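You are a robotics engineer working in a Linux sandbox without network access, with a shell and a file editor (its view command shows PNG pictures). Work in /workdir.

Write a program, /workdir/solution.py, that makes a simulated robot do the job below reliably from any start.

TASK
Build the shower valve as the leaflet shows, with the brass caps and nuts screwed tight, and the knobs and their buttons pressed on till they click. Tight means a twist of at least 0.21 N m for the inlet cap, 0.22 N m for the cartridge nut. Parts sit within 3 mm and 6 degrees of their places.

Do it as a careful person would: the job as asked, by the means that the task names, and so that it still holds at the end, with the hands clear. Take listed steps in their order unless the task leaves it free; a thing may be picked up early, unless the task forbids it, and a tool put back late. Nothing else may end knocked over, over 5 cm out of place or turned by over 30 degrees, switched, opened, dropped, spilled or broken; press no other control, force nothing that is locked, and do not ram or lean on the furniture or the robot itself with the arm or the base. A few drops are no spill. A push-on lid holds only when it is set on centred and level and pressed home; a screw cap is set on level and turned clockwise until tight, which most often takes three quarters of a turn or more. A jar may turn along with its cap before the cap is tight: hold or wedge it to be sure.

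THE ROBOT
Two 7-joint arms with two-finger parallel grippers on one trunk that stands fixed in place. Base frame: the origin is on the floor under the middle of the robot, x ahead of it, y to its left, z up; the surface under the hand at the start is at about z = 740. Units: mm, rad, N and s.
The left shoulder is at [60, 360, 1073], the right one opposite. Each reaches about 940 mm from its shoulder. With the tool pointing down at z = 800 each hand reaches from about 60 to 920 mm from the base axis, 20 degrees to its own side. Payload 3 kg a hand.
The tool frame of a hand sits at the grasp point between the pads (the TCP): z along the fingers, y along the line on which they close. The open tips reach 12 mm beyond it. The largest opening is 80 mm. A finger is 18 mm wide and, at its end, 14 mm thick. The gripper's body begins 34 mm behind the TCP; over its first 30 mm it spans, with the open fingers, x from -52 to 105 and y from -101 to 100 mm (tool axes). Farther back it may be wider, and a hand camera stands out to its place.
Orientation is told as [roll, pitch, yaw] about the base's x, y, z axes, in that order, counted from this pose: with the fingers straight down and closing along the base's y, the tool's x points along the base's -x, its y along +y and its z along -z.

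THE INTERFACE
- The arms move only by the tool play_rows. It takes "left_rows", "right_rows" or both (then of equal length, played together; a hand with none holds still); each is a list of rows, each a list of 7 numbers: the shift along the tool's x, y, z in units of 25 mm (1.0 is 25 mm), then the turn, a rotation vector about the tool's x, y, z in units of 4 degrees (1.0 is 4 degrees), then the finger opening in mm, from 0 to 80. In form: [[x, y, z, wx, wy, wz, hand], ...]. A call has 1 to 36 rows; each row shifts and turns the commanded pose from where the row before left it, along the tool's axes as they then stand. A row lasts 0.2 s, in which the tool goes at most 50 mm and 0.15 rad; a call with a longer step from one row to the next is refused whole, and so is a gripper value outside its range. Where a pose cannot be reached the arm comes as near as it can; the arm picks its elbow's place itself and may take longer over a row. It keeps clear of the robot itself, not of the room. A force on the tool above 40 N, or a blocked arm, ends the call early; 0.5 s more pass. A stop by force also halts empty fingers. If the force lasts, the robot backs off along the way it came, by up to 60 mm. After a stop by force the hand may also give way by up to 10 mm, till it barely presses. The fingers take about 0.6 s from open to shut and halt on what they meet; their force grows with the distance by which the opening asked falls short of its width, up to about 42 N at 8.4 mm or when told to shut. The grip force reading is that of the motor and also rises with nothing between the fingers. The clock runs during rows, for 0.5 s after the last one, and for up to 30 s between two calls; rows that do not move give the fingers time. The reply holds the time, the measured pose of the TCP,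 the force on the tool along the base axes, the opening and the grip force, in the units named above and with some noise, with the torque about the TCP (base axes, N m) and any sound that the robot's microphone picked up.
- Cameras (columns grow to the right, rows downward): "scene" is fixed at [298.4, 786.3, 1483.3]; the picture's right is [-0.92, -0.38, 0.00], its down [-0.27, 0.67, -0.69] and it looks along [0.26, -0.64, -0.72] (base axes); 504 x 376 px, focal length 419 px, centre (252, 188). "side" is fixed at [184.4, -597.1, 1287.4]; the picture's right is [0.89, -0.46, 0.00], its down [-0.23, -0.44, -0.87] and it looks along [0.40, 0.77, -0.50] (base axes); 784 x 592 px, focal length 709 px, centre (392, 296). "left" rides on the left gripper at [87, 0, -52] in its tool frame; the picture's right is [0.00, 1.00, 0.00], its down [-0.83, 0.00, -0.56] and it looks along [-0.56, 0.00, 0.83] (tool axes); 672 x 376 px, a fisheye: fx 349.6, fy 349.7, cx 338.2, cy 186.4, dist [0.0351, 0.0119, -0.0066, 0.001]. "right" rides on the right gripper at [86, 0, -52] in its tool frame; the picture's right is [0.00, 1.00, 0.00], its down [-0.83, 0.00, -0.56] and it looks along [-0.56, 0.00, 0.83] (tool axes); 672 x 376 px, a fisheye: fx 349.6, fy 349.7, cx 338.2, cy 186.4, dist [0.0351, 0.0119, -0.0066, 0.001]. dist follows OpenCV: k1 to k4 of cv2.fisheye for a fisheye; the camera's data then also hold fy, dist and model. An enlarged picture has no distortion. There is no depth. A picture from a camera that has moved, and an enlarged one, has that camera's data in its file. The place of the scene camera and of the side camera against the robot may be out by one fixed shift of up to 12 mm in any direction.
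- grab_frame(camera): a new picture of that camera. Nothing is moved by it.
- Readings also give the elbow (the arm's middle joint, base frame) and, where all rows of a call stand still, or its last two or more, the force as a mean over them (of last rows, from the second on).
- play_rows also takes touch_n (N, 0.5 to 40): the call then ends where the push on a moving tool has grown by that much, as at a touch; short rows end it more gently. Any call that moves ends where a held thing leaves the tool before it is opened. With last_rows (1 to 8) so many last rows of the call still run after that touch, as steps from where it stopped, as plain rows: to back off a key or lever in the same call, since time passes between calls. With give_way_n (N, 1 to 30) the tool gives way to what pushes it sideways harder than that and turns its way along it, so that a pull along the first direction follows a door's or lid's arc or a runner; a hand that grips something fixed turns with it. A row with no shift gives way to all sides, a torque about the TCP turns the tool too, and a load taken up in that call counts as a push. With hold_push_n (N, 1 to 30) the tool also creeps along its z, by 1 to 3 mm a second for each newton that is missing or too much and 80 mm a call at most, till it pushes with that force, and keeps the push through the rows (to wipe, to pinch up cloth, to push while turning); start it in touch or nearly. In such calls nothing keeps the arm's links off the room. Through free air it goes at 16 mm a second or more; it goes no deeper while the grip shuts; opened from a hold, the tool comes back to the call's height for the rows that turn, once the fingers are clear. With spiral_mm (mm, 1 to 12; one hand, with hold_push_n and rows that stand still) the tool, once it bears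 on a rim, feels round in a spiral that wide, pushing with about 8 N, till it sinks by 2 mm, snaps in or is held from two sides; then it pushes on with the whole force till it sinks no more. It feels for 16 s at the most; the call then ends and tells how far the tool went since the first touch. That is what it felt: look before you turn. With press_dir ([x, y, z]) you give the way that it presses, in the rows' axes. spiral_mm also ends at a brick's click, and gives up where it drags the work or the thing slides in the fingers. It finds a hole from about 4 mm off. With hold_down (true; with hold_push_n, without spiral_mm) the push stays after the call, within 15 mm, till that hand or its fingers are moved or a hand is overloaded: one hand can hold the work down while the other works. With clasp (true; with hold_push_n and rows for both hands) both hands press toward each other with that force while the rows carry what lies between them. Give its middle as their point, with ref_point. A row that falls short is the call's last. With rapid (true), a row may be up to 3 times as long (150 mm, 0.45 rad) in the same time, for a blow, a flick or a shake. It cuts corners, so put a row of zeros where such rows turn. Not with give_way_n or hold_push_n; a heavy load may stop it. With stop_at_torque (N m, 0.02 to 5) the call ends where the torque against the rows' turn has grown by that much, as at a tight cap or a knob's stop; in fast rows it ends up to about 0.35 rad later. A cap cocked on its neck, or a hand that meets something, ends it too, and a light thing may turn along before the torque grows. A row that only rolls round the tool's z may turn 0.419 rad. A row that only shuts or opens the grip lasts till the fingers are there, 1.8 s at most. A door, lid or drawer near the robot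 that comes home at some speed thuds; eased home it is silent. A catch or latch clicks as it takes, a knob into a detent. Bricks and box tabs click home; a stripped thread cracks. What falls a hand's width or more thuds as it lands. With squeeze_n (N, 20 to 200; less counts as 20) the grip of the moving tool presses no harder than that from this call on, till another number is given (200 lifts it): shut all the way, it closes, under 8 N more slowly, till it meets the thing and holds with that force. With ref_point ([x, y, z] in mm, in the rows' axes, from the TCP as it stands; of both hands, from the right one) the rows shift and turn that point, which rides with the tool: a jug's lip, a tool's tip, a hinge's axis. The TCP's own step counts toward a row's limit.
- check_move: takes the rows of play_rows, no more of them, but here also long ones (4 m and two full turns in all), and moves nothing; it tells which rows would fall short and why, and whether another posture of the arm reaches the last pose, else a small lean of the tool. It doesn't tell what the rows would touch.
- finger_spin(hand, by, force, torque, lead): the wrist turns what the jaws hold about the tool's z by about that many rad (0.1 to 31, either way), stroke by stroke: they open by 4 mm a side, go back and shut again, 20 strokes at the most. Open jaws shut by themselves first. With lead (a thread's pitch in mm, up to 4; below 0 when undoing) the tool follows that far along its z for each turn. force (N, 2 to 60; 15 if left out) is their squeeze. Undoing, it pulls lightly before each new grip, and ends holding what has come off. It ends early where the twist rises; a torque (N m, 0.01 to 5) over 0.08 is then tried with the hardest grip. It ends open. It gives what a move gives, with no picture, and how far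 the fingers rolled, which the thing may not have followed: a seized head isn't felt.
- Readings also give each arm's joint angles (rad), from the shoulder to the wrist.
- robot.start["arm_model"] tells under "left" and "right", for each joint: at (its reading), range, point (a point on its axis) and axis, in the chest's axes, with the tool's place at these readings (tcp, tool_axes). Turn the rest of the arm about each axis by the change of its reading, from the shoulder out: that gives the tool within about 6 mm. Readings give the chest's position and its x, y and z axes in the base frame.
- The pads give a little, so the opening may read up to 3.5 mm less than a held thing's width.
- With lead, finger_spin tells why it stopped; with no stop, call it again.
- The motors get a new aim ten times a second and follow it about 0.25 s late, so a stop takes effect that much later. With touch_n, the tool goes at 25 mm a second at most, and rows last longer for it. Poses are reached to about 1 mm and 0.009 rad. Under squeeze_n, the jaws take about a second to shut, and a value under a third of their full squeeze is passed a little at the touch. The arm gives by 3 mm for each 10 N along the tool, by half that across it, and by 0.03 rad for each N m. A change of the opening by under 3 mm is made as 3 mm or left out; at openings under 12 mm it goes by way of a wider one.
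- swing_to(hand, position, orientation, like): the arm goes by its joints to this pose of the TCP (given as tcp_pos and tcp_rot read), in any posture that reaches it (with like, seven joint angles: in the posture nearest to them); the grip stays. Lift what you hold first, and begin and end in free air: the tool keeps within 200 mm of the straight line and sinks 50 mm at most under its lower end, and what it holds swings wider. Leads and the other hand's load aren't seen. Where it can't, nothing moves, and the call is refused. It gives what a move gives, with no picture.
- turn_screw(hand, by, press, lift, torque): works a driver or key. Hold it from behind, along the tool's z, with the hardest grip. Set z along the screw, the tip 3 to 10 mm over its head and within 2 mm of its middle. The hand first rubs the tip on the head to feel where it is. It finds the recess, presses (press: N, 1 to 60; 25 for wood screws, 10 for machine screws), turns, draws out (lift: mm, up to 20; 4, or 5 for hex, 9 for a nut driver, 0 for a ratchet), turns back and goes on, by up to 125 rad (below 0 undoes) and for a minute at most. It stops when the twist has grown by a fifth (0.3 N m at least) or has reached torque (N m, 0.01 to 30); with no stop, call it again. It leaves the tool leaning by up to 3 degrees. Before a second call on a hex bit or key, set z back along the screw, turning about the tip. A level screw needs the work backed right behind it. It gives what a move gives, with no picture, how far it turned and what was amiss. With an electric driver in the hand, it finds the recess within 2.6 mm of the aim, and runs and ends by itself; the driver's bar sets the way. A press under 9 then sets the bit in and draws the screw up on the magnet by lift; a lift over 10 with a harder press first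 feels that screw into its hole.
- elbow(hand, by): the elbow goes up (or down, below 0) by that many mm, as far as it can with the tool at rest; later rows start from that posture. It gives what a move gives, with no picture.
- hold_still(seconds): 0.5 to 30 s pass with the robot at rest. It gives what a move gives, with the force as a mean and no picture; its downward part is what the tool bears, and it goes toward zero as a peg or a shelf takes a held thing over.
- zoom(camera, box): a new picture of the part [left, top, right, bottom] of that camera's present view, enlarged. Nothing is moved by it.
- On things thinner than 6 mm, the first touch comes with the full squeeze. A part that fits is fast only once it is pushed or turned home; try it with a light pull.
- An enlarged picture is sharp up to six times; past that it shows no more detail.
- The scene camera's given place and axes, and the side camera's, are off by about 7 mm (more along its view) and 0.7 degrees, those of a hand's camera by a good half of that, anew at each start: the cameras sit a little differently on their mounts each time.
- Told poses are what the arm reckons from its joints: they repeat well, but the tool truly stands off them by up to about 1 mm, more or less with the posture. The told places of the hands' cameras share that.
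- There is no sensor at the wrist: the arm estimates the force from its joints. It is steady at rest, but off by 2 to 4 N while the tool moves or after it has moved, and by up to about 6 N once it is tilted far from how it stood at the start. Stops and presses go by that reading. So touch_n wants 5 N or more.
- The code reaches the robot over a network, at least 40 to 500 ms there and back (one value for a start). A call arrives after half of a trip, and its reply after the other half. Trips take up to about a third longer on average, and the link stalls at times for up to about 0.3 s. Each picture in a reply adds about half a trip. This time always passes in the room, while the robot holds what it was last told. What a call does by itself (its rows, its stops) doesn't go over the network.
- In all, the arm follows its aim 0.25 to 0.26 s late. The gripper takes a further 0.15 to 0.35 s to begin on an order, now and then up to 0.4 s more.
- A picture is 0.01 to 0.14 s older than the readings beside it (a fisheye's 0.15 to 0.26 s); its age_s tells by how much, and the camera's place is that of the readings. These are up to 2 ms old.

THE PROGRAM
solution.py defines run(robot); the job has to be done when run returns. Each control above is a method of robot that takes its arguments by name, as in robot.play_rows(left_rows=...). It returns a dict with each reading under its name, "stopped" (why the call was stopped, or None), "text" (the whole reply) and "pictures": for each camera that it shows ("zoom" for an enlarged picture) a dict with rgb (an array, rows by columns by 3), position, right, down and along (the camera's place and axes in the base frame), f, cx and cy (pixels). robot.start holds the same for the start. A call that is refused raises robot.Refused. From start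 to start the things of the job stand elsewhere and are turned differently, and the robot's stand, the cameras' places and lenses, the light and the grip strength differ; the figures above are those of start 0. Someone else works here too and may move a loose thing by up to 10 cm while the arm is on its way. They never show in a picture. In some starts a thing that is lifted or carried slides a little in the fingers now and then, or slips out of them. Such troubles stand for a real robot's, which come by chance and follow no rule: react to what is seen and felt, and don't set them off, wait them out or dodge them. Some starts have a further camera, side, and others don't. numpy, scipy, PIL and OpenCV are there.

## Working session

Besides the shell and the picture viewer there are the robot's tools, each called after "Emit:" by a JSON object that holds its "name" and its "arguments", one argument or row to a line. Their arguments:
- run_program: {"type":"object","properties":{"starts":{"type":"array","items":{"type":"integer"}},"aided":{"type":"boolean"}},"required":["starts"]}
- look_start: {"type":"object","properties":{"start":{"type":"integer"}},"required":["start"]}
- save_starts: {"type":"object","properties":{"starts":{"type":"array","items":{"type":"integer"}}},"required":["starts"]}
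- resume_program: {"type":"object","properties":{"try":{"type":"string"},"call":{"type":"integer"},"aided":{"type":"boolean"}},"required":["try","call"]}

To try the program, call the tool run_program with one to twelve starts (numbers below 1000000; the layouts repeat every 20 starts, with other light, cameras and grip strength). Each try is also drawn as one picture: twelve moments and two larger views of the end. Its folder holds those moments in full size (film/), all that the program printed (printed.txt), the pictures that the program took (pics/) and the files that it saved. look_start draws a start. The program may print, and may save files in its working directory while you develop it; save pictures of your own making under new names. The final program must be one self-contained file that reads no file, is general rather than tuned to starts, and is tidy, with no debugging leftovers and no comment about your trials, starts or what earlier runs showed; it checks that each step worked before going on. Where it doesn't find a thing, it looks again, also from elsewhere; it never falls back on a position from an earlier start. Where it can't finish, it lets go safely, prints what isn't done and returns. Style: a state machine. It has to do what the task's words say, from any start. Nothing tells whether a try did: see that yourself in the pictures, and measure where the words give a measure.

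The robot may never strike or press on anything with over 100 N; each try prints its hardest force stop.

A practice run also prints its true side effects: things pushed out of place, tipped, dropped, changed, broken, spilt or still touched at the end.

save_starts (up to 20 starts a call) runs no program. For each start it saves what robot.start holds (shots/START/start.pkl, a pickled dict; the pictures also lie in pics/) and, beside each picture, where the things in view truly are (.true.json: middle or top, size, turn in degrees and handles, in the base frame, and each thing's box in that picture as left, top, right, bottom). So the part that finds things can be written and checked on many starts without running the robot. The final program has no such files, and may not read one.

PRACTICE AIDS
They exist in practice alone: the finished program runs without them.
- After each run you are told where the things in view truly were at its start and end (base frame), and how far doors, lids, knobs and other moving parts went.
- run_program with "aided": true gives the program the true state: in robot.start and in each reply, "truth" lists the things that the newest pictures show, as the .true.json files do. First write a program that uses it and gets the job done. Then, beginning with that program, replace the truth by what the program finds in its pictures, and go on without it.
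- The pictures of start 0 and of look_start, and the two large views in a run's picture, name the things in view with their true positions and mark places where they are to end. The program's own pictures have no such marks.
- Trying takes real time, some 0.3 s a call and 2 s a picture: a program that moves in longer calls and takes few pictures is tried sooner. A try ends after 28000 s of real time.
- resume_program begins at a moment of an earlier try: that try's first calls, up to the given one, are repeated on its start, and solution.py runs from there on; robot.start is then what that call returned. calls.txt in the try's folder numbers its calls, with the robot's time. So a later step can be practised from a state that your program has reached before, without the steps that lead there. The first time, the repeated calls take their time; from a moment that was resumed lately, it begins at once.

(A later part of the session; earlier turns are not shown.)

```bash
cd /workdir && cat src/c_arm.py src/d_bench.py
```

```text
# ---------------------------------------------------------------- the arms

TIP = 12.2                                  # the finger tips beyond the TCP
TRAVEL = TABLE + 175                        # at this TCP height a held part clears the whole valve
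TOUCH = 7.0                                 # the push in N that counts as a touch
GIVE = 0.3                                  # mm for each N along the tool, and half of it across
UPPER_ARM, FOREARM = 326.6, 392.8
DOWN = np.diag([-1.0, 1.0, -1.0])
GAZE = CAMERA_AT + 200 * np.array([-np.sin(0.227), 0, np.cos(0.227)])   # a thing here is seen almost from straight above


class Setback(Exception):
    """A step did not go as planned."""


@dataclass(frozen=True, eq=False)
class Pose:
    """A pose of the TCP. The yaw counts on past half a turn; a positive pitch lifts the camera's side."""
    position: np.ndarray
    yaw: float
    pitch: float = 0.0

    @property
    def axes(self):
        return turn_z(self.yaw) @ DOWN @ Rotation.from_rotvec([0, self.pitch, 0]).as_matrix()

    @staticmethod
    def placing(local, point, yaw, pitch=0.0):
        """The pose that brings a point given in tool axes to a point of the room."""
        return Pose(point - Pose(np.zeros(3), yaw, pitch).axes @ local, yaw, pitch)

    def at_height(self, z):
        return Pose(np.array([*self.position[:2], z]), self.yaw, self.pitch)

    def raised(self, by):
        return self.at_height(self.position[2] + by)

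    def toward(self, other, share):
        return Pose(self.position + share * (other.position - self.position),
                    self.yaw + share * (other.yaw - self.yaw), self.pitch + share * (other.pitch - self.pitch))


def nearest_turn(angle, near, period=2 * np.pi):
    return angle + period * np.round((near - angle) / period)


class Arm:
    """One arm with its hand and camera. It keeps track of the pose that was last commanded."""

    def __init__(self, robot, side):
        self.robot, self.side = robot, side
        self.sign = 1 if side == "left" else -1
        self.shoulder = np.array([60.0, 360.0 * self.sign, 1073.0])
        self.lens = robot.start["pictures"][side]
        self.mat = None                     # the mat's colour in this camera
        self.mount = np.zeros(6)            # how far the camera is shifted and turned on its mount
        self.home = Pose(np.array([370.0, 530.0 * self.sign, 1050.0]), 0.0)
        self.sounds = ""
        self.read(robot.start)
        self.opening = min(80.0, self.width)
        self.pose, self.axes = self.measured, self.measured_axes
        self.adrift = True                  # the commanded pose is known only as well as it was measured

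    def read(self, reply):
        position = np.array(reply[f"{self.side}_tcp_pos"], float)
        self.measured_axes = Rotation.from_euler("xyz", reply[f"{self.side}_tcp_rot"]).as_matrix() @ DOWN
        self.joints = reply[f"{self.side}_joint angles"]
        self.width = reply[f"{self.side}_grip_width"]
        self.force = np.array(reply[f"{self.side}_wrist_force"], float)
        self.sounds += "".join(line for line in reply.get("text", "").splitlines() if line.startswith("heard"))
        x, y, z = self.measured_axes.T
        yaw = nearest_turn(np.arctan2(-y[0], y[1]), self.bearing(position) + self.sign * self.joints[6])
        self.measured = Pose(position, yaw, np.arctan2(x[2], -z[2]))

    def bearing(self, position):
        return np.arctan2(position[1] - self.shoulder[1], position[0] - self.shoulder[0])

    def yaw_range(self, position):
        """The yaws that the wrist reaches with ease at a place."""
        middle = self.bearing(position) - 0.79 * self.sign
        return middle - 2.5, middle + 2.5

    def wrist(self, pose):
        """Where the wrist is, from the shoulder."""
        along = pose.axes[:, 2]
        out = pose.position - 207 * along - self.shoulder
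        across = out - (out @ along) * along
        return out - 88 * across / np.linalg.norm(across)

    def stretch(self, pose):
        """The distance from the shoulder to the wrist; the arm is folded at 213 and straight at 719."""
        return np.linalg.norm(self.wrist(pose))

    def posture(self, pose):
        """Joint angles near those that reach a pose with the elbow up, where it is clear of the room."""
        wrist = self.wrist(pose)
        bearing, span = np.arctan2(wrist[1], wrist[0]), np.clip(np.linalg.norm(wrist), 213, 719)
        shoulder = (np.arctan2(np.hypot(*wrist[:2]), wrist[2]) - 0.255
                    - np.arccos((UPPER_ARM ** 2 + span ** 2 - FOREARM ** 2) / (2 * UPPER_ARM * span)))
        elbow = 0.467 + np.arccos((span ** 2 - UPPER_ARM ** 2 - FOREARM ** 2) / (2 * UPPER_ARM * FOREARM))
        return [float(angle) for angle in (-self.sign * bearing, shoulder, 0, elbow, 0, np.pi - shoulder - elbow,
                                           self.sign * (pose.yaw - bearing))]

    def leeway(self, *poses):
        """How far, in mm, the arm stays from being folded or straight at these poses, and its wrist from its ends."""
        margins = []
        for pose in poses:
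            outward, sideways, _ = pose.axes[:, 2] @ turn_z(self.bearing(pose.position))
            stretch, (bend, roll) = self.stretch(pose), self.posture(pose)[5:]
            margins += [stretch - 220, 706 - stretch, 300 * (bend - outward + 0.35),
                        300 * (2.65 - abs(roll + 0.79) - 1.3 * abs(sideways))]
        return min(margins)

    def rows(self, poses):
        position, axes, rows = self.pose.position, self.axes, []
        for pose in poses:
            turn = Rotation.from_matrix(axes.T @ pose.axes).as_rotvec()
            rows.append([float(v) for v in (*(axes.T @ (pose.position - position) / 25), *np.degrees(turn) / 4,
                                            self.opening)])
            position, axes = pose.position, pose.axes
        return rows

    def path(self, goals, step, turn):
        poses, last = [], self.pose
        for goal in goals:
            count = max(np.linalg.norm(goal.position - last.position) / step,
                        np.hypot(goal.yaw - last.yaw, goal.pitch - last.pitch) / turn)
            count = max(1, int(np.ceil(count)))
            poses += [last.toward(goal, (i + 1) / count) for i in range(count)]
            last = goal
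        return poses

    def reaches(self, *goals):
        """Whether the arm can pass through these poses from where it is."""
        if self.leeway(goals[-1]) < 0:
            return False
        reply = self.robot.check_move(**{f"{self.side}_rows": self.rows(self.path(goals, 100.0, 0.45))})
        return "fall short" not in reply["text"]

    def play(self, poses, **options):
        """Goes through poses that lie a row apart; returns why it was stopped, if it was."""
        for first in range(0, len(poses), 36):
            part, start = poses[first:first + 36], self.pose
            reply = self.robot.play_rows(**{f"{self.side}_rows": self.rows(part)}, **options)
            self.read(reply)
            stop = reply["stopped"] or ("out of reach" if "out of reach" in reply["text"] else None)
            self.adrift = self.adrift or bool(stop) or "hold_push_n" in options
            if stop and "row's line" in stop:
                line = part[-1].position - start.position
                self.pose = start.toward(part[-1], (self.measured.position - start.position) @ line / (line @ line))
                self.axes = self.pose.axes
            elif stop:
                self.pose, self.axes = self.measured, self.measured_axes
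            elif "hold_push_n" in options:
                self.pose = self.measured if "spiral_mm" in options else part[-1]
                self.pose = self.pose.at_height(self.measured.position[2] - GIVE * self.force[2])
                self.axes = self.pose.axes
            else:
                self.pose, self.axes = part[-1], part[-1].axes
            if stop:
                return stop
        return None

    def move(self, *goals, step=45.0, turn=0.13, rest=0):
        stop = self.play(self.path(goals, step, turn) + [goals[-1]] * rest)
        if stop:
            raise Setback(f"the {self.side} arm was stopped: {stop}")

    def way_across(self, start, end):
        """A way that is straight, unless it has to bend round the shoulder."""
        middle = min((start.toward(end, share) for share in np.linspace(0.2, 0.8, 7)), key=self.stretch)
        out = (middle.position - self.shoulder) * [1, 1, 0]
        bend = max(0.0, min(260.0, self.stretch(start), self.stretch(end)) - self.stretch(middle))
        return [start, replace(middle, position=middle.position + 1.2 * bend * out / np.linalg.norm(out)), end]

    def way_to(self, goal):
        """Up, across and down."""
        return self.way_across(*(pose.at_height(max(TRAVEL, pose.position[2])) for pose in (self.pose, goal))) + [goal]

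    def travel(self, goal, rest=0):
        self.move(*self.way_to(goal), rest=rest)
        if rest and (np.linalg.norm(self.measured.position - goal.position) > 1.5 or abs(self.joints[2]) > 0.3):
            self.settle()

    def settle(self):
        """In free air, brings the elbow back up and makes the commanded pose exactly the one that is kept here."""
        orientation = Rotation.from_matrix(self.pose.axes @ DOWN).as_euler("xyz")
        self.read(self.robot.swing_to(hand=self.side, position=self.pose.position.tolist(),
                                      orientation=orientation.tolist(), like=self.posture(self.pose)))
        self.axes, self.adrift = self.pose.axes, False

    def rise(self):
        self.move(self.pose.at_height(max(TRAVEL, self.pose.position[2])), step=25)
        if self.adrift:
            self.settle()

    def feel_down(self, z, force, step=2.0):
        """Goes straight down to a height, or till it pushes with that force; returns whether it touched."""
        goal = self.pose.at_height(z)
        stop = self.play(self.path([goal], max(step, (self.pose.position[2] - z) / 35), 0.1), touch_n=force)
        if stop and "force" not in stop:
            raise Setback(f"the {self.side} arm was stopped: {stop}")
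        return bool(stop)

    def spiral(self, width, force):
        self.play([self.pose] * 4, hold_push_n=force, spiral_mm=width)

    def push(self, force, twist=0.0):
        """Pushes down with a force, twisting to and fro, and yields to what it last felt from the side."""
        middle = replace(self.pose, position=self.pose.position + self.force * [GIVE / 2, GIVE / 2, 0])
        turns = [replace(middle, yaw=middle.yaw + turn) for turn in (twist, -twist, 0)]
        self.play(self.path(turns, 45.0, 0.12) + [middle] * 5, hold_push_n=force)

    def roll(self, angle, step, lead=0.0, **options):
        """Turns clockwise about the upright tool axis, sinking by lead each turn; returns why it stopped."""
        goal = Pose(self.pose.position - [0, 0, lead * angle / (2 * np.pi)], self.pose.yaw - angle)
        return self.play(self.path([goal], 45.0, step), **options)

    def open(self, width):
        self.opening = min(80.0, width)
        self.play([self.pose])

    def shut(self, squeeze=200):
        """Shuts the fingers, and again if their meeting with a fixed thing stopped them."""
        self.opening = 0.0
        for _ in range(3):
            if not self.play([self.pose], squeeze_n=squeeze):
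                break

    def release(self, width):
        """Stops pushing, then opens."""
        for _ in range(2):
            if self.force[2] > 5:
                self.play([self.pose.raised(GIVE * self.force[2])])
        self.open(width)
        self.pose = self.pose.at_height(self.measured.position[2])

    def zoom(self, box):
        picture = self.robot.zoom(camera=self.side, box=[int(round(v)) for v in box])["pictures"]["zoom"]
        return View(picture, self.measured.position, self.mount, self.mat)

    def look(self, point, radius):
        """An enlarged picture of the things round a point."""
        x, y, z = CAMERA_AXES.T @ (self.measured_axes.T @ (point - self.measured.position) - CAMERA_AT)
        aside = max(np.hypot(x, y), 1e-6)
        angle = np.arctan2(aside, z)
        bent = angle * np.polyval([*self.lens["dist"][::-1], 1], angle ** 2) * self.lens["f"] / aside
        half = max(56.0, 1.1 * radius * self.lens["f"] / np.hypot(aside, z))
        half = min(half, 187.0)
        column = np.clip(self.lens["cx"] + bent * x, half, 672 - half)
        row = np.clip(self.lens["cy"] + bent * y, half, 376 - half)
        return self.zoom((column - half, row - half, column + half, row + half))

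    def look_wide(self):
        """A picture of the table below and ahead of the camera, without the fingers."""
        return self.zoom((168, 0, 508, 190))


# ---------------------------------------------------------------- what stands on the table

def box_points(xs, ys, zs):
    """Points on the faces of a box."""
    lines = [np.linspace(a, b, int(abs(b - a) / 7) + 2) for a, b in (xs, ys, zs)]
    points = np.stack(np.meshgrid(*lines, indexing="ij"), axis=-1)
    inside = np.zeros(points.shape[:3], bool)
    inside[1:-1, 1:-1, 1:-1] = True
    return points[~inside]


HAND_BODY = np.vstack([box_points((-32, 32), (-102, 102), (-34, -50)), box_points((-52, 0), (-22, 22), (-44, -44)),
                       box_points((0, 94), (-22, 22), (-47, -47)), box_points((105, 105), (-22, 22), (-58, -58)),
                       box_points((-32, 32), (-102, 102), (-100, -100)), box_points((-55, 110), (-25, 25), (-90, -90)),
                       outline([(55, -115), (55, -160), (55, -205)], 16)[0]])


def finger_points(opening):
    half = opening / 2
    finger = np.vstack([box_points((-10, 10), (half, half + 15), (TIP, -8)),
                        box_points((-10, 10), (half + 4, half + 21), (-14, -20)),
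                        box_points((-10, 10), (half + 4, half + 27), (-26, -34))])
    return np.vstack([finger, finger * [1, -1, 1]])


class Bench:
    """The valve, the leaflet's board and the loose parts, as far as they are known."""

    def __init__(self):
        self.valve, self.valve_yaw = None, 0.0
        self.board = None       # a point of its foot, the level direction to its back, and half its width
        self.table = None       # points of the bare mat, and how far it stays bare round each
        self.rest = None        # where the plate lay on its blocks
        self.loose = []
        self.fitted = []        # (kind, port)

    def port(self, name, height=0.0):
        return self.valve + turn_z(self.valve_yaw) @ [0, PORTS[name], height]

    def stack_top(self, name):
        """The height of what stands on a port; the plate goes over all of them."""
        return max([56.0] + [kind.seat + kind.height for kind, port in self.fitted if name in (port, "MIDDLE")])

    def solids(self, without=None):
        """Upright cylinders (middle, radius, top) and boxes (middle, yaw, half sizes, top)."""
        posts = [(self.port(name), 15, 56) for name in LABEL_HALF]
        boxes = [(self.valve, self.valve_yaw, (45, 137), 15), (self.valve, self.valve_yaw, BODY_HALF, BODY_TOP),
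                 (self.valve, self.valve_yaw, (12, 137), 38)]
        things = [thing for thing in self.loose if thing is not without]
        things += [Thing(kind, self.port(port, kind.seat), self.valve_yaw) for kind, port in self.fitted]
        for thing in things:
            kind, base = thing.kind, thing.foot[2] - TABLE
            if kind is PLATE:
                boxes.append((thing.foot, thing.yaw, PLATE_HALF, base + kind.height))
            elif thing.tilt == LYING:
                boxes.append((thing.foot, thing.yaw, (kind.height / 2, kind.radius), base + 2 * kind.radius))
            elif kind in (THERMOSTAT, FLOW_CARTRIDGE):
                posts += [(thing.foot, kind.radius, base + 38), (thing.foot, 5, base + kind.height)]
            else:
                posts.append((thing.foot, kind.radius, base + kind.height))
        return posts, boxes + self.blocks(without)

    def blocks(self, without):
        return [(self.rest.foot, self.rest.yaw, (38, 98), PLATE_REST)] if self.rest and self.rest is not without else []

    def gaps(self, points, without=None):
        """How far each point is from the nearest thing other than the table."""
        posts, boxes = self.solids(without)
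        height, gaps = points[:, 2] - TABLE, np.full(len(points), 200.0)
        for middle, radius, top in posts:
            gaps = np.minimum(gaps, np.maximum(np.hypot(*(points - middle)[:, :2].T) - radius, height - top))
        for middle, yaw, half, top in boxes:
            beyond = np.abs((points - middle) @ turn_z(yaw))[:, :2] - half
            gaps = np.minimum(gaps, np.maximum(beyond.max(axis=1), height - top))
        if self.board:
            foot, back, half = self.board
            before = 0.88 * (foot - points[:, :2]) @ back + 0.45 * height
            beside = np.abs((points[:, :2] - foot) @ [-back[1], back[0]]) - half
            gaps = np.minimum(gaps, np.maximum(np.maximum(before, beside), height - 270))
        return gaps

    def clearance(self, pose, opening, without=None):
        """The least gap between the hand and anything but the part that it is to take."""
        body = pose.position + HAND_BODY @ pose.axes.T
        fingers = pose.position + finger_points(opening) @ pose.axes.T
        return min(self.gaps(body, without).min(), self.gaps(fingers, without).min() + 2, body[:, 2].min() - TABLE)

    def skim(self, poses, opening, load, lowest):
        """The poses of a way, each raised till the hand and its load (points in tool axes) pass over all things."""
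        heights = []
        for pose in poses:
            pose = pose.at_height(TABLE + lowest + max((load @ -pose.axes[2]).max(), 15))
            while pose.position[2] < TRAVEL and min(self.clearance(pose, opening),
                                                    self.gaps(pose.position + load @ pose.axes.T).min()) < 16:
                pose = pose.raised(5)
            heights.append(pose.position[2])
        apart = np.abs(np.subtract.outer(np.arange(len(poses)), np.arange(len(poses))))
        heights = np.max(np.array(heights) - 20 * np.maximum(apart - 1, 0), axis=1)
        return [pose.at_height(height) for pose, height in zip(poses, heights)]

    def survey_valve(self, views, grid):
        """Finds the valve; returns whether it was found."""
        body = find_bar(mosaic(views, "brass", grid, BODY_TOP), grid, BODY_HALF)
        if body is None:
            return False
        self.valve, red = np.array([*body[0], TABLE]), mosaic(views, "red", grid, LABEL_TOP)

        def hot_label(yaw):
            label = self.valve + turn_z(yaw) @ [LABEL_OFFSET, PORTS["HOT"], 0]
            row, column = np.rint((label[:2] - grid.low) / grid.step).astype(int)
            return red[row - 4:row + 5, column - 8:column + 9].sum()

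        self.valve_yaw = max((body[1], body[1] + np.pi), key=hot_label)
        return True

    def survey_table(self, views, grid):
        """Finds where the mat lies bare, and the board behind the valve."""
        mat = mosaic(views, "mat", grid, 0)
        room = cv2.distanceTransform(np.pad(mat > 0.3, 1).astype(np.uint8), cv2.DIST_L2, 5)[1:-1:14, 1:-1:14] * grid.step
        self.table = grid.place(np.argwhere(room > 0) * 14), room[room > 0]
        covered = (mat < 0.2) & np.any(
            [np.isfinite(view.flatten(view.likeness("mat"), grid, 0)) for view in views], axis=0)
        covered[:int((self.valve[0] + 100 - grid.low[0]) / grid.step)] = False
        covered = cv2.morphologyEx(covered.astype(np.uint8), cv2.MORPH_OPEN, np.ones((1, 80), np.uint8))
        _, labels, stats, _ = cv2.connectedComponentsWithStats(covered)
        wide = [i for i, stat in enumerate(stats) if i and stat[cv2.CC_STAT_WIDTH] * grid.step > 300]
        if wide:
            board = labels == max(wide, key=lambda i: stats[i, cv2.CC_STAT_AREA])
            columns = np.flatnonzero(board.any(axis=0))
            edge = grid.place(np.column_stack([board.argmax(axis=0)[columns], columns])).astype(np.float32)
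            inner = edge[len(edge) // 6:-len(edge) // 6]
            dx, dy, x, y = cv2.fitLine(inner, cv2.DIST_L1, 0, 0.01, 0.01).ravel()
            self.board = (np.array([x, y], float), np.array([dy, -dx], float) * np.sign(dy), np.ptp(edge[:, 1]) / 2 + 20)

    def free_spots(self, near, room):
        """Places with that much bare mat round them, the nearest first."""
        places = self.table[0][self.table[1] > room]
        spots = np.column_stack([places, np.full(len(places), TABLE)])
        spots = spots[self.gaps(spots) > room]
        return spots[np.argsort(np.linalg.norm(spots - near, axis=1))]

    def forget(self, views):
        """Strikes off the small parts whose places are in full view, so that they are looked for afresh."""
        def in_view(thing):
            rim = outline([(thing.kind.radius + 10, thing.kind.height)], 8)[0] + thing.foot
            return sum(view.shows(view.project(rim)).all() for view in views) >= 2

        self.loose = [thing for thing in self.loose if thing.kind is PLATE or not in_view(thing)]

    def survey_parts(self, views, grid, wanted):
        """Adds to the loose parts those of the wanted kinds that the views show; returns the kinds still missing."""
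        wanted = list(wanted)
        if PLATE in wanted:
            bar = find_bar(mosaic(views, "grey", grid, PLATE_REST + PLATE.height), grid, PLATE_HALF)
            if bar:
                self.rest = Thing(PLATE, np.array([*bar[0], TABLE + PLATE_REST]), bar[1])
                self.loose.append(self.rest)
                wanted.remove(PLATE)
        candidates = []
        for kind in dict.fromkeys(k for k in wanted if k is not PLATE):
            seen = sorted(((score, place, i) for i, view in enumerate(views)
                           for score, place in sightings(view, kind, grid)), key=lambda s: -s[0])
            while seen:
                near = [s for s in seen if np.linalg.norm(s[1] - seen[0][1]) < 11]
                seen = [s for s in seen if np.linalg.norm(s[1] - near[0][1]) >= 11]
                foot = np.array([*np.mean([s[1] for s in near], axis=0), TABLE])
                rim = outline([(kind.radius + 4, kind.height)], 8)[0] + foot
                showing = sum(view.shows(view.project(rim)).all() for view in views)
                scores = {i: score for score, _, i in reversed(near)}
                candidates.append((sum(scores.values()) / (max(showing, len(scores)) + 0.5), kind, foot))
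        for support, kind, foot in sorted(candidates, key=lambda c: -c[0]):
            if support > 0.25 and kind in wanted and self.gaps(foot[None])[0] > kind.radius - 8:
                self.loose.append(Thing(kind, foot))
                wanted.remove(kind)
        return wanted
```

```bash
cd /workdir && sed -n 1,290p src/e_job.py
```

```text
# ---------------------------------------------------------------- the job

AREA = Grid((190, -720), (980, 760), 2.0)
STATIONS = [(290, 540), (450, 540), (610, 540), (760, 540), (760, 320), (610, 320), (450, 320), (290, 320),
            (290, 100), (450, 100), (610, 100), (750, 100)]     # of the left hand; the right one's are opposite
SURVEY_HEIGHT = 1060.0
LEAN_UP, LEAN_DOWN = 0.9, -0.58                                 # the hand's steepest pitches at the table
LEANS = (0.0, 0.26, -0.26, 0.55, LEAN_DOWN, LEAN_UP)
LEAD = 1.5                                                      # of the threads
TRIES = 14                                                      # setbacks that one step may have


class State(Enum):
    SURVEY = auto()
    CALIBRATE = auto()
    CHOOSE = auto()
    SEARCH = auto()
    SIGHT = auto()
    PICK = auto()
    SET_ASIDE = auto()
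    CARRY = auto()
    INSERT = auto()
    PRESS = auto()
    SCREW = auto()
    CHECK = auto()
    RETAKE = auto()
    RECOVER = auto()
    FINISH = auto()
    DONE = auto()


def off_table(pose):
    """A pose, raised if need be so that the finger tips clear the table."""
    return pose.at_height(max(pose.position[2], TABLE + 1.5 + TIP * np.cos(pose.pitch) + 9 * abs(np.sin(pose.pitch))))


def grasp_pose(thing, yaw, pitch):
    pads = thing.foot + [0, 0, thing.kind.grip_at + 5] if thing.tilt == UPRIGHT else thing.middle
    return off_table(Pose.placing(np.array([0, 0, TIP - 5]), pads, yaw, pitch))


def gaze_pose(point, yaw, pitch=0.0):
    return Pose.placing(GAZE, point, yaw, pitch)


def grip_width(thing, yaw):
    if thing.tilt == LYING:
        return thing.kind.height if abs(np.sin(yaw - thing.yaw)) > 0.7 else 2 * thing.kind.radius
    return thing.kind.grip_width


def jaw_gap(thing, yaw):
    return min(80.0, grip_width(thing, yaw) + 14)


def rights(thing, yaw, pitch):
    """Whether swinging the hand from this grasp to its other steepest pitch turns a tipped thing towards upright."""
    if thing.tilt == LYING:
        return pitch == {1: LEAN_UP, -1: LEAN_DOWN}.get(round(np.cos(yaw - thing.yaw)))
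    return thing.tilt == INVERTED and pitch in (LEAN_UP, LEAN_DOWN)


class Job:
    """The state machine. Each state is a method that does its work and returns the next state."""

    def __init__(self, robot):
        self.arms = [Arm(robot, "left"), Arm(robot, "right")]
        self.bench = Bench()
        self.views = {}         # of the first survey, for each arm
        self.thing = None       # the part that is being fetched, as it stood when it was taken
        self.grasp = None
        self.begin_step()

    def begin_step(self):
        self.seat = None        # where the part has to go, as the working arm saw it
        self.taken = False      # the part has been lifted and not put down again
        self.entered = False    # it has gone into its seat
        self.tight = False
        self.foot = None        # the height at which it was last felt on its seat
        self.in_hand = None     # how it looked when it was taken
        self.lost_at = None     # where it was last known to be
        self.ruled_out = []     # places where it turned out not to be
        self.failed_grasps = []
        self.setbacks = 0

    def run(self):
        state = State.SURVEY
        while state is not State.DONE:
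            try:
                state = getattr(self, state.name.lower())()
            except (Setback, self.arm.robot.Refused) as trouble:
                print(f"{state.name}: {trouble}")
                self.setbacks += 1
                if state is State.FINISH:
                    break
                state = State.RECOVER if self.setbacks <= TRIES else State.FINISH
        for kind, port in LEAFLET[len(self.bench.fitted):]:
            print(f"not done: {kind.name} on {port}")

    @property
    def kind(self):
        return LEAFLET[len(self.bench.fitted)][0]

    @property
    def port(self):
        return LEAFLET[len(self.bench.fitted)][1]

    @property
    def hold(self):
        """The middle of the held part in tool axes."""
        return self.grasp.axes.T @ (self.thing.middle - self.grasp.position)

    @property
    def holding(self):
        return self.taken and self.arm.opening == 0 and self.arm.width > 5

    def foot_height(self):
        return self.arm.measured.position[2] - self.tcp_height(0)

    def tcp_height(self, foot):
        return TABLE + foot + self.kind.height / 2 + self.hold[2]

    def missing(self):
        """The kinds that are still needed and whose place is not known."""
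        kinds = [kind for kind, _ in LEAFLET[len(self.bench.fitted) + self.taken:]]
        for thing in self.bench.loose:
            kinds.remove(thing.kind)
        return kinds

    def use(self, arm):
        """Makes an arm the working one and gets the other out of its way."""
        if arm is not self.arm:
            self.seat = None
        for other in self.arms:
            if other is not arm and np.linalg.norm(other.pose.position - other.home.position) > 1:
                self.arm = other
                other.travel(other.home, rest=1)
        self.arm = arm

    # -------- finding things

    def overlook(self, arm, places):
        """Wide pictures from those of the places that the arm reaches."""
        self.use(arm)
        views = []
        for place in places:
            pose = Pose(np.array([*place, SURVEY_HEIGHT]), 0.0)
            if arm.reaches(*arm.way_to(pose)):
                arm.travel(pose, rest=2)
                views.append(arm.look_wide())
        return views

    def overlook_all(self):
        return {arm: self.overlook(arm, [(x, y * arm.sign) for x, y in STATIONS]) for arm in self.arms}

    def survey(self):
        self.views = self.overlook_all()
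        for arm, views in self.views.items():
            arm.mat = mat_colour(views)
            for view in views:
                view.mat = arm.mat
        if not self.bench.survey_valve(sum(self.views.values(), []), AREA):
            raise Setback("the valve is not to be seen")
        return State.CALIBRATE

    def calibrate(self):
        """Each camera looks at the valve from all sides, which tells how it sits on its mount."""
        bench, found = self.bench, []
        for arm in reversed(self.arms):
            self.use(arm)
            point = bench.valve + turn_z(bench.valve_yaw) @ [-15, 35 * arm.sign, 35]
            views = list(self.views[arm])
            for turn, yaw in enumerate(np.linspace(*arm.yaw_range(point), 7)):
                pose = gaze_pose(point, yaw).raised(90 * (turn % 3 == 1))
                if arm.reaches(*arm.way_to(pose)):
                    arm.travel(pose, rest=2)
                    views.append(arm.look(point, 70))
            arm.mount, valve, yaw, share = calibrate(views, bench.valve, bench.valve_yaw)
            if share < 0.3:
                raise Setback(f"the {arm.side} camera's pictures do not fit the valve")
            found.append([*valve, yaw])
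        bench.valve, bench.valve_yaw = np.mean(found, axis=0)[:3], np.mean(found, axis=0)[3]
        views, self.views = sum(self.views.values(), []), {}
        bench.survey_table(views, AREA)
        bench.survey_parts(views, AREA, self.missing())
        return State.CHOOSE

    def search(self):
        """Looks for the part round the place where it last was, then over the whole table."""
        if self.lost_at is not None:
            x, y = self.lost_at[:2]
            arm = min(self.arms, key=lambda a: np.linalg.norm(a.shoulder - self.lost_at) - 150 * (a is self.arm))
            views = self.overlook(arm, [(np.clip(x + ahead, 270, 750), y) for ahead in (-130, -40, 50)])
            self.lost_at = None
        else:
            views = sum(self.overlook_all().values(), [])
            self.setbacks += 3
        self.bench.forget(views)
        self.bench.survey_parts(views, AREA, self.missing())
        return State.CHOOSE if self.setbacks <= TRIES else State.FINISH

    def hover(self, point, yaw):
        """Brings the camera over a place, leaning the hand only where it cannot reach otherwise."""
        arm = self.arm
        for pitch in (0.0, 0.26, -0.26, 0.52):
            pose = gaze_pose(point, yaw, pitch)
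            if arm.leeway(pose, pose.at_height(TRAVEL)) > 3 and self.bench.clearance(pose, 80) > 10:
                return arm.travel(pose, rest=2)
        raise Setback("the place cannot be looked at")

    # -------- planning

    def seat_yaw(self, arm):
        """A screwed part starts with the wrist wound back; all else is held across the valve."""
        if self.kind.fixing is Fixing.SCREWED:
            return arm.yaw_range(self.bench.port(self.port))[1]
        return self.bench.valve_yaw - arm.sign * np.pi / 2

    def serves(self, arm):
        """Whether an arm can fit the present part."""
        seat, yaw = self.bench.port(self.port, self.kind.seat), self.seat_yaw(arm)
        poses = gaze_pose(seat + [0, 0, 30], yaw), Pose(seat + [0, 0, TIP + self.kind.grip_at], yaw)
        return arm.leeway(*poses) > 8

    def advances(self, thing, arm, pose):
        """Whether a grasp gets a thing to its seat or nearer upright, rather than only to a better spot."""
        if thing.tilt == UPRIGHT:
            return pose.pitch == 0 and self.serves(arm)
        return rights(thing, pose.yaw, pose.pitch)

    def awkwardness(self, thing, arm, pose):
        """The cost of having the hand round a thing in this pose; infinite where it cannot be."""
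        leeway = arm.leeway(pose, pose.raised(100), pose.at_height(TRAVEL))
        gap = self.bench.clearance(pose, jaw_gap(thing, pose.yaw), thing) if leeway > 6 else 0
        failures = sum(other is arm and failed.pitch == pose.pitch and abs(failed.yaw - pose.yaw) < 0.6
                       for other, failed in self.failed_grasps)
        return max(0, 14 - gap) ** 2 / 6 + max(0, 100 - leeway) / 50 + 3 * failures if gap > 2.5 else np.inf

    def grasps(self, thing, detours=True):
        """(cost, arm, pose) of the ways to take a thing; without detours, only those that advance the job."""
        period = np.pi if thing.kind is PLATE else np.pi / 2 if thing.tilt == LYING else np.pi / 12
        yaws = thing.yaw + (np.pi / 2 if thing.kind is PLATE else 0) + period * np.arange(-48, 49)
        for arm in self.arms:
            low, high = arm.yaw_range(thing.foot)
            for pitch in LEANS:
                for yaw in yaws[(yaws > low) & (yaws < high)]:
                    pose = grasp_pose(thing, yaw, pitch)
                    detour = 0 if self.advances(thing, arm, pose) else 10 + 8 * abs(pitch)
                    cost = self.awkwardness(thing, arm, pose) if detours or not detour else np.inf
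                    if cost < np.inf:
                        yield cost + detour, arm, pose

    def choose(self):
        if len(self.bench.fitted) == len(LEAFLET):
            return State.FINISH
        things = [thing for thing in self.bench.loose if thing.kind is self.kind]
        if not things:
            return State.SEARCH
        seat = self.bench.port(self.port)
        options = [(cost + 0.2 * abs(pose.yaw - self.seat_yaw(arm)) + 0.3 * (arm is not self.arm)
                    + np.linalg.norm(thing.foot - seat) / 150 + np.linalg.norm(arm.shoulder - seat) / 200, arm, thing, pose)
                   for thing in things for cost, arm, pose in self.grasps(thing)]
        for _, arm, thing, pose in sorted(options, key=lambda option: option[0])[:30]:
            if arm.reaches(*arm.way_to(pose)):
                self.use(arm)
                self.thing, self.grasp = thing, pose
                to_seat = thing.tilt == UPRIGHT and self.advances(thing, arm, pose)
                return State.SIGHT if to_seat and self.seat is None else State.PICK
        self.bench.loose = [thing for thing in self.bench.loose if thing not in things]
        raise Setback(f"no hand can get at the {self.kind.name}")

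    # -------- fetching a part

    def seat_outline(self, view):
        """The edges that tell where the present part has to go."""
        bench, kind = self.bench, self.kind
        if kind in (RED_BUTTON, BLUE_BUTTON):
            return placed(part_outline(BLACK_KNOB), bench.port(self.port, BLACK_KNOB.seat))
        if kind in (PLATE, STOP_RING, BLACK_KNOB, CHROME_KNOB):
            names = ("TEMP", "FLOW") if kind is PLATE else (self.port,)
            return joined([placed(outline(SLEEVE.circles[:2]), bench.port(name, SLEEVE.seat)) for name in names])
        bare = [name for name in LABEL_HALF if all(port != name for _, port in bench.fitted)]
        return placed(valve_edges(view, bench.valve, bench.valve_yaw, bare), bench.valve, bench.valve_yaw)

    def sight(self):
        """Looks at the seat with the hand turned as it will be when it fits the part."""
        arm, kind = self.arm, self.kind
```

```bash
cd /workdir && sed -n 290,545p src/e_job.py; cat dev/tail.py; cat dev/x3.py
```

```text
        arm, kind = self.arm, self.kind
        seat, yaw = self.bench.port(self.port, kind.seat), self.seat_yaw(arm)
        arm.opening = 80.0
        self.hover(seat + (40 * Pose(seat, yaw).axes[:, 0] if kind is PLATE else 0), yaw)
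        view = arm.look(seat, 32 if kind.seat > 75 else 62)
        shift, share = match(view, self.seat_outline(view), 3)
        if share < 0.3:
            raise Setback(f"the seat of the {kind.name} is not to be seen")
        self.seat = seat + shift
        return State.PICK

    def held_look(self):
        """How far down the camera's picture the held part shows, in mm; None if it does not show."""
        arm = self.arm
        turn = arm.measured_axes @ self.grasp.axes.T
        points, tangents = self.thing.place(part_outline(self.kind))
        points, tangents = (points - self.grasp.position) @ turn.T + arm.measured.position, tangents @ turn.T
        view = arm.look(points.mean(axis=0), self.kind.radius + 14)
        shown = view.shows(view.project(points))
        shift, fit = locate(view, (points[shown], tangents[shown]), 6, plane=view.axes)
        return shift @ view.axes[:, 1] if fit > 0.25 else None

    def inspect(self):
        """Takes a close look at the chosen part and fits the grasp to how it really stands."""
        arm, expected, kind = self.arm, self.thing, self.kind
        top = expected.foot + [0, 0, kind.circles[0][1] if kind.circles else kind.height]
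        self.hover(top + (50 * self.grasp.axes[:, 0] if kind is PLATE else 0), self.grasp.yaw)
        thing = recognise(arm.look(top, 130 if kind is PLATE else kind.radius + 14), expected)
        self.bench.loose.remove(expected)
        self.lost_at = expected.foot
        if thing is None:
            self.ruled_out.append(expected.foot)
            raise Setback(f"the {kind.name} is not where it was")
        self.thing, self.grasp = thing, grasp_pose(thing, self.grasp.yaw + thing.yaw - expected.yaw, self.grasp.pitch)
        if thing.tilt != expected.tilt or abs(thing.yaw - expected.yaw) > 0.5 or np.isinf(
                self.awkwardness(thing, arm, self.grasp)):
            self.bench.loose.append(thing)
            raise Setback(f"the {kind.name} has to be taken in another way")

    def pick(self):
        arm, kind = self.arm, self.kind
        arm.opening = jaw_gap(self.thing, self.grasp.yaw)
        self.inspect()
        thing, planned = self.thing, self.grasp
        self.failed_grasps.append((arm, planned))
        arm.move(planned.at_height(arm.pose.position[2]), planned.raised(70))
        if arm.feel_down(planned.position[2], TOUCH, step=4):
            raise Setback(f"the hand met something on its way to the {kind.name}")
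        arm.shut()
        if not -4.5 - 6 * (thing.tilt != UPRIGHT) < arm.width - grip_width(thing, planned.yaw) < 1.5:
            arm.open(jaw_gap(thing, planned.yaw))
            raise Setback(f"the fingers did not find the {kind.name}")
        self.failed_grasps.pop()
        self.taken, self.grasp, across = True, replace(planned, position=arm.measured.position), planned.axes[:, 1]
        thing.foot = thing.foot + across * (across @ (self.grasp.position - thing.foot))
        if thing.tilt != UPRIGHT or not self.advances(thing, arm, planned):
            return State.SET_ASIDE
        self.in_hand = self.held_look()
        return State.CARRY

    def bring(self, goal):
        """Carries the held part to a pose, no higher over the things below than is safe."""
        arm = self.arm
        way = [arm.pose] + arm.path(arm.way_across(arm.pose, goal)[1:], 22.0, 0.13)
        load = (self.thing.hull() - self.grasp.position) @ self.grasp.axes
        way = self.bench.skim(way, arm.width, load, 75 if self.missing() else 20)
        arm.move(*way, goal, step=32.0, turn=0.135, rest=2)

    def lay_down(self, spot, yaw):
        """The pose that puts the held part on a spot, turned towards upright if it can be, and how it then stands."""
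        thing, pitch = self.thing, self.grasp.pitch
        after = Thing(thing.kind, spot, thing.yaw + yaw - self.grasp.yaw, thing.tilt)
        if rights(thing, self.grasp.yaw, pitch):
            after = Thing(thing.kind, spot, yaw + np.pi * (pitch == LEAN_DOWN), thing.tilt - LYING)
            pitch = LEAN_UP + LEAN_DOWN - pitch
        return off_table(Pose.placing(self.hold, after.middle, yaw, pitch)), after

    def places_aside(self):
        """(pose, thing) for the places where the held part can be put down and well be taken again, nearest first."""
        arm = self.arm
        if self.kind is PLATE and self.thing.foot[2] < TABLE + 20:
            yield self.grasp, self.thing
        for spot in self.bench.free_spots(arm.pose.position, 135 if self.kind is PLATE else self.kind.radius + 35):
            for yaw in sorted(np.linspace(*arm.yaw_range(spot), 13), key=lambda yaw: abs(yaw - arm.pose.yaw)):
                pose, after = self.lay_down(spot, yaw)
                if self.awkwardness(after, arm, pose) - 12 * (abs(pose.pitch) > 0.5) < 8:
                    if any(cost < 4 + 12 * (after.tilt != UPRIGHT) for cost, _, _ in self.grasps(after, detours=False)):
                        yield pose, after
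                    elif after.tilt != LYING:
                        break

    def set_aside(self):
        arm = self.arm
        for (pose, after), _ in zip(self.places_aside(), range(20)):
            if arm.reaches(*arm.way_to(pose)):
                break
        else:
            raise Setback("there is no free spot on the table")
        self.bring(pose.raised(16))
        arm.feel_down(pose.position[2] - 8, TOUCH)
        arm.open(jaw_gap(after, pose.yaw) + 4)
        self.taken = False
        self.bench.loose.append(after)
        arm.rise()
        return State.CHOOSE

    # -------- fitting it

    def carry(self):
        above = Pose.placing(self.hold, self.seat, self.seat_yaw(self.arm))
        self.bring(above.at_height(self.tcp_height(self.bench.stack_top(self.port) + 6)))
        now = self.held_look()
        if now is None or self.in_hand is None or abs(now - self.in_hand) > 0.8:
            raise Setback(f"the {self.kind.name} has slid in the fingers")
        return State.INSERT

    def insert(self):
        arm, kind = self.arm, self.kind
        arm.feel_down(self.tcp_height(kind.seat - 3), TOUCH)
        for width in (3, 5):
            if self.foot_height() > kind.entered:
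                arm.spiral(width, 10)
                arm.feel_down(self.tcp_height(kind.seat - 3), TOUCH)
        if self.foot_height() > kind.entered:
            raise Setback(f"the {kind.name} does not go in")
        self.entered = True
        if kind.fixing is Fixing.LAID and self.foot_height() < kind.seat + 1.5:
            return State.CHECK
        return State.SCREW if kind.fixing is Fixing.SCREWED else State.PRESS

    def is_home(self, foot):
        fixed = {Fixing.CLICKED: "snap" in self.arm.sounds or "click" in self.arm.sounds, Fixing.SCREWED: self.tight}
        return fixed.get(self.kind.fixing, True) and abs(foot - self.kind.seat) < 1.8

    def press(self):
        """Twisting keeps a round part from jamming in its bore; a knob or a button goes on straight."""
        kind = self.kind
        twist = 0.0 if kind.fixing is Fixing.CLICKED or kind is PLATE else 0.3
        for force in (10,) if kind.fixing is Fixing.LAID else (14, 24, 30, 30, 30):
            self.arm.push(force, twist)
            if force == 30 and self.is_home(self.foot_height()):
                break
        return State.CHECK

    def wind_back(self, yaw, squeeze):
        """Lets go of a screwed part, turns back and takes it anew."""
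        arm, kind = self.arm, self.kind
        held_at = arm.measured.at_height(max(arm.measured.position[2], self.tcp_height(kind.seat))).position
        arm.release(kind.grip_width + 9)
        arm.roll(arm.pose.yaw - yaw, 0.41)
        arm.move(replace(arm.pose, position=arm.pose.position + (held_at - arm.measured.position) * [0.6, 0.6, 1]))
        arm.open(kind.grip_width + 2)
        arm.shut(squeeze)

    def tighten(self):
        """Turns on slowly with the hardest grip; returns whether the part held against the twist that is asked."""
        arm = self.arm
        low, high = arm.yaw_range(self.seat)
        for twist, angle in ((0.25, 0.5), (0.38, 0.8), (0.25, 0.4)):
            self.wind_back((low + high) / 2, 200)
            stop = arm.roll(angle, 0.04, LEAD, stop_at_torque=twist)
            if twist < 0.3 and "torque" not in (stop or ""):
                return False
        return True

    def screw(self):
        arm = self.arm
        low, high = arm.yaw_range(self.seat)
        if self.tight:      # yet not home: it is cocked, and is undone first
            self.tight = False
            self.wind_back(low, 200)
            arm.roll(low - high, 0.2, LEAD, stop_at_torque=0.8)
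        arm.roll(arm.pose.yaw - low, 0.2, hold_push_n=7, stop_at_torque=0.3)
        for stroke in range(8):
            self.wind_back(high, 24)
            stop = arm.roll(high - low, 0.3, LEAD, stop_at_torque=0.25)
            if (stop or stroke >= 3) and self.tighten():
                self.tight = True
                return State.CHECK
        raise Setback(f"the {self.kind.name} does not get tight")

    def check(self):
        """Lets go and feels for the part's top; a part that is pressed on gets more force till it is home."""
        arm, kind = self.arm, self.kind
        top = TABLE + kind.seat + kind.height + TIP
        start = top + 12 + max(0.0, self.foot_height() - kind.seat)
        arm.release(kind.grip_width + 9)
        arm.move(arm.pose.at_height(start), step=15)
        arm.move(Pose(np.array([*self.seat[:2], start]), arm.pose.yaw if self.entered else self.seat_yaw(arm)))
        arm.open(kind.straddle)
        pressed = self.entered and kind.fixing in (Fixing.PRESSED, Fixing.CLICKED)
        for force in (TOUCH, 20, 30, 38) if pressed else (TOUCH, 12):
            arm.feel_down(top - (5 + 0.4 * force), force)
            self.foot = arm.measured.position[2] - top + kind.seat
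            if self.is_home(self.foot) or self.foot < kind.seat - 1.8:
                break
        arm.rise()
        if self.is_home(self.foot):
            print(f"fitted: {kind.name} on {self.port}")
            self.bench.fitted.append((kind, self.port))
            arm.sounds = ""
            self.begin_step()
            return State.CHOOSE
        if self.foot < kind.seat - 1.8:
            self.taken, self.entered, self.lost_at = False, False, self.seat
            raise Setback(f"the {kind.name} is not on its seat")
        print(f"the {kind.name} is not home yet, {self.foot - kind.seat:.1f} mm over its seat")
        self.setbacks += 2
        return State.RETAKE if self.setbacks <= TRIES else State.FINISH

    def retake(self):
        """Takes hold again of a part that stands on its seat without being home."""
        arm, kind = self.arm, self.kind
        self.thing = Thing(kind, np.array([*self.seat[:2], TABLE + self.foot]), self.bench.valve_yaw)
        self.grasp = grasp_pose(self.thing, self.seat_yaw(arm), 0.0)
        arm.opening = jaw_gap(self.thing, self.grasp.yaw)
        arm.travel(self.grasp.raised(kind.height + 4))
        if arm.feel_down(self.grasp.position[2], TOUCH):
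            raise Setback(f"the hand met something beside the {kind.name}")
        arm.open(kind.grip_width + 2)
        arm.shut()
        if not self.holding:
            raise Setback(f"the fingers did not find the {kind.name} on its seat")
        self.entered = self.foot < kind.entered
        return State.INSERT

    # -------- setbacks and the end

    def recover(self):
        arm = self.arm
        if self.holding and not self.entered:
            self.seat = None
            return State.SET_ASIDE
        if self.taken and self.seat is not None and np.hypot(*(arm.measured.position - self.seat)[:2]) < 40:
            return State.CHECK
        if self.taken:
            self.taken, self.lost_at = False, arm.measured.position
        arm.rise()
        return State.SURVEY if self.bench.table is None else State.CHOOSE

    def finish(self):
        arm = self.arm
        if self.holding and not self.entered:
            self.set_aside()
        elif self.holding:
            arm.release(arm.width + 9)
        arm.rise()
        arm.travel(arm.home)
        return State.DONE


def run(robot):
    Job(robot).run()


# ======== dev logging (not part of the final program)
import time as _time, pickle as _pickle, builtins as _b, traceback as _tb
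np.set_printoptions(precision=2, suppress=True, linewidth=220)
_LOG = open("log.txt", "w", buffering=1)
def L(*a): _b.print(*a, file=_LOG)
def print(*a):
    L("PRINT", *a)
    if not str(a[0]).startswith("not done"): _b.print(f"[{_P.n}]", *(str(x)[:150] for x in a))
class _P:
    n = 0; clock = 0; job = None; truth = []
class _Proxy:
    def __init__(s, r): s._r = r; s.start = r.start; s.Refused = r.Refused
    def __getattr__(s, name):
        f = getattr(s._r, name)
        def g(**k):
            _P.n += 1
            r = f(**k); _P.clock = r.get("clock", _P.clock); _P.last = r
            if name == "check_move":
                if "fall short" in r["text"]: L(f"  {_P.n} check_move short", r["text"][:150])
            elif name == "zoom":
                _P.truth = r.get("truth", []); a = _P.job.arm
                L(f"  {_P.n} zoom {k['box']} tcp={a.measured.position} cmd-meas={a.pose.position - a.measured.position}")
            else:
                h = k.get("hand") or ("left" if "left_rows" in k else "right")
                o = {a: b for a, b in k.items() if not a.endswith("_rows") and a not in ("like", "hand")}
                extra = [l for l in r["text"].split("\n") if (not l.startswith(("left", "right", "chest", "clock")) or "out of reach" in l) and "topped" not in l and "stops so far" not in l]
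                L(f"  {_P.n} t={r['clock']} {name[:5]} {h[0]} n={len(k.get(h + '_rows', []))} {o} p={r[h + '_tcp_pos']} r={r[h + '_tcp_rot']} F={r[h + '_wrist_force']} Tz={r[h + '_ft_torque'][2]} w={r[h + '_grip_width']} g={r[h + '_grasp_force']} q={[round(x, 1) for x in r[h + '_joint angles']]}", (r["stopped"] or "").replace("the force on the tool changed by as much as was asked", "TOUCH").split("; the comm")[0].replace("stopped in ", "")[:170], extra or "")
            return r
        return g
def _near(name, p):
    T = [t for t in _P.truth if t["name"] == name]
    if not T: return None
    t = min(T, key=lambda t: np.hypot(t["centre"][0] - p[0], t["centre"][1] - p[1]))
    return np.array(t["centre"]) - p, t["tilt"], t["yaw"], t["foot_top_z"]
def _wrap(name, show):
    f = globals()[name]
    def g(*a, **k):
        r = f(*a, **k); L("   ", name, *show(r, *a)); return r
    globals()[name] = g
_wrap("calibrate", lambda r, v, *a: (len(v), r[0][:3], r[0][3:] * 1000, r[1], r[2] * 1000, r[3]))
_wrap("match", lambda r, *a: r)
_wrap("recognise", lambda r, v, e, *a: (e.kind.name, r and (r.foot, round(r.yaw, 2), round(r.tilt, 1)), "truth-found", _near(e.kind.name, (r or e).middle)))
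_held = Job.held_look
def _h(s):
    r = _held(s); c = s.arm.measured.position + s.arm.measured_axes @ s.grasp.axes.T @ (s.thing.middle - s.grasp.position)
    L("    held", s.kind.name, r, "truth-exp", _near(s.kind.name, c)); return r
Job.held_look = _h
_zoom = Arm.zoom
def _z(s, box):
    v = _zoom(s, box)
    _pickle.dump(dict(tcp=s.measured.position, side=s.side, mount=s.mount, mat=s.mat, truth=_P.truth, state=_P.state, step=len(_P.job.bench.fitted), thing=_P.job.thing and (_P.job.thing.kind.name, _P.job.thing.foot, _P.job.thing.yaw, _P.job.thing.tilt), axes=s.measured_axes, cam={k: x for k, x in _P.last["pictures"]["zoom"].items() if k != "rgb"}), open(f"z{_P.n:04d}.pkl", "wb"))
    return v
Arm.zoom = _z
def _state(name):
    f = getattr(Job, name)
    def g(s):
        _P.state = name; L(name.upper(), len(s.bench.fitted), "call", _P.n); t = _time.process_time()
        _pickle.dump((name, s.bench.valve, s.bench.valve_yaw, s.bench.board, s.bench.table, s.bench.rest and (s.bench.rest.foot, s.bench.rest.yaw), [(x.kind.name, x.foot, x.yaw, x.tilt) for x in s.bench.loose], len(s.bench.fitted), [(a.mount, a.mat) for a in s.arms], s.lost_at), open(f"s{_P.n:04d}.pkl", "wb")) if name == "choose" else None
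        r = f(s)
        if name in ("calibrate", "search"): L("    loose", [(x.kind.name[:9], x.foot[:2].round()) for x in s.bench.loose], "missing", [k.name for k in s.missing()], s.bench.board)
        if name == "choose" and r in (State.PICK, State.SIGHT): L("    ", s.kind.name, s.arm.side, s.thing.foot, "yaw %.2f pitch %.2f" % (s.grasp.yaw, s.grasp.pitch), "gap %.0f" % s.bench.clearance(s.grasp, jaw_gap(s.thing, s.grasp.yaw), s.thing), "cpu %.1f" % (_time.process_time() - t))
        return r
    setattr(Job, name, g)
for _s in State:
    if _s is not State.DONE: _state(_s.name.lower())
RESUME = None
def run(robot):
    px = _Proxy(robot)
    if RESUME:
        _lens = _pickle.load(open(RESUME.rsplit("/", 1)[0] + "/lens.pkl", "rb"))
        px.start = dict(robot.start, pictures=_lens)
    _pickle.dump({h: {k: v for k, v in px.start["pictures"][h].items() if k != "rgb"} for h in ("left", "right")}, open("lens.pkl", "wb"))
    job = _P.job = Job(px)
    if RESUME:
        K = {k.name: k for k, _ in LEAFLET}; b = job.bench
        _, b.valve, b.valve_yaw, b.board, b.table, rest, loose, n, cal, job.lost_at = _pickle.load(open(RESUME, "rb"))
        b.rest = rest and Thing(PLATE, *rest); b.loose = [Thing(K[k], *x) if k != PLATE.name else b.rest for k, *x in loose]; b.fitted = list(LEAFLET[:n])
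        for a, (m, c) in zip(job.arms, cal): a.mount, a.mat = m, c
        job.survey = lambda: (job.arms[0].rise(), job.arms[1].rise(), State.CHOOSE)[2]
    job.run()
    _b.print("fitted", len(job.bench.fitted), "calls", _P.n, "clock", _P.clock)

def go(job):
    """Tips every kind over, takes pictures, turns it upside down, takes pictures and stands it up again."""
    global LEAFLET, recognise
    job.survey(); job.calibrate(); real = recognise; b = job.bench
    def told(view, e):
        if e.tilt == UPRIGHT and getattr(e, "fresh", True): return real(view, e)
        t = _near(e.kind.name, e.middle); L("    told", e.kind.name, e.tilt, t)
        return Thing(e.kind, e.foot + (t[0] * [1, 1, 0] if t and np.linalg.norm(t[0]) < 60 else 0), e.yaw, e.tilt)
    recognise = told
    job.missing = lambda: []
    for kind in KINDS:
        LEAFLET = ((kind, "HOT"),); job.begin_step(); others = [t for t in b.loose if t.kind is kind]
        def turn(pretend):
            t = [x for x in b.loose if x.kind is kind][-1]
            hidden = [x for x in b.loose if x.kind is kind and x is not t]
            for x in hidden: x.kind = replace(kind, name="other")
            for i in range(3):
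                true = t.tilt
                t.tilt, t.yaw = pretend(t)
                s = job.choose(); 
                if true == UPRIGHT:
                    def rec(view, e):
                        r = real(view, Thing(kind, e.foot)); r.tilt = INVERTED; return r
                    globals()["recognise"] = rec
                job.pick(); globals()["recognise"] = told
                did = rights(job.thing, job.grasp.yaw, job.grasp.pitch); job.set_aside(); n = b.loose[-1]
                if did: break
                t = n; t.tilt, t.yaw = pretend(t)
            for x in hidden: x.kind = kind
            return n
        def shoot(t):
            job.thing = t; a = job.arm; a.open(80); lo, hi = a.yaw_range(t.foot); _P.state = "shoot"
            for w in (-0.9, 0.3):
                job.hover(t.foot + [0, 0, 20], (lo + hi) / 2 + w); a.look(t.middle, max(kind.radius, kind.height / 2) + 24); L("    shot", kind.name, t.tilt, t.yaw, _near(kind.name, t.middle))
            job.overlook(a, [(np.clip(t.foot[0] + d, 270, 750), t.foot[1] + 30) for d in (-130, -40, 50)])
        flip = lambda t: (np.pi - t.tilt, t.yaw + np.pi)
        try:
            n = turn(flip); n.tilt, n.yaw = flip(n); shoot(n)
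            if kind not in (THERMOSTAT, FLOW_CARTRIDGE):
                n = turn(flip); n.tilt, n.yaw = flip(n); shoot(n)
                n = turn(lambda t: (t.tilt, t.yaw))
            n = turn(lambda t: (t.tilt, t.yaw)); shoot(n)
        except Setback as e:
            print(kind.name, e); job.arm.open(80); job.arm.rise()
KINDS = (CHECK_VALVE, STRAINER, CAP, THERMOSTAT, NUT, SLEEVE, STOP_RING, BLACK_KNOB, RED_BUTTON, CHROME_KNOB)
```

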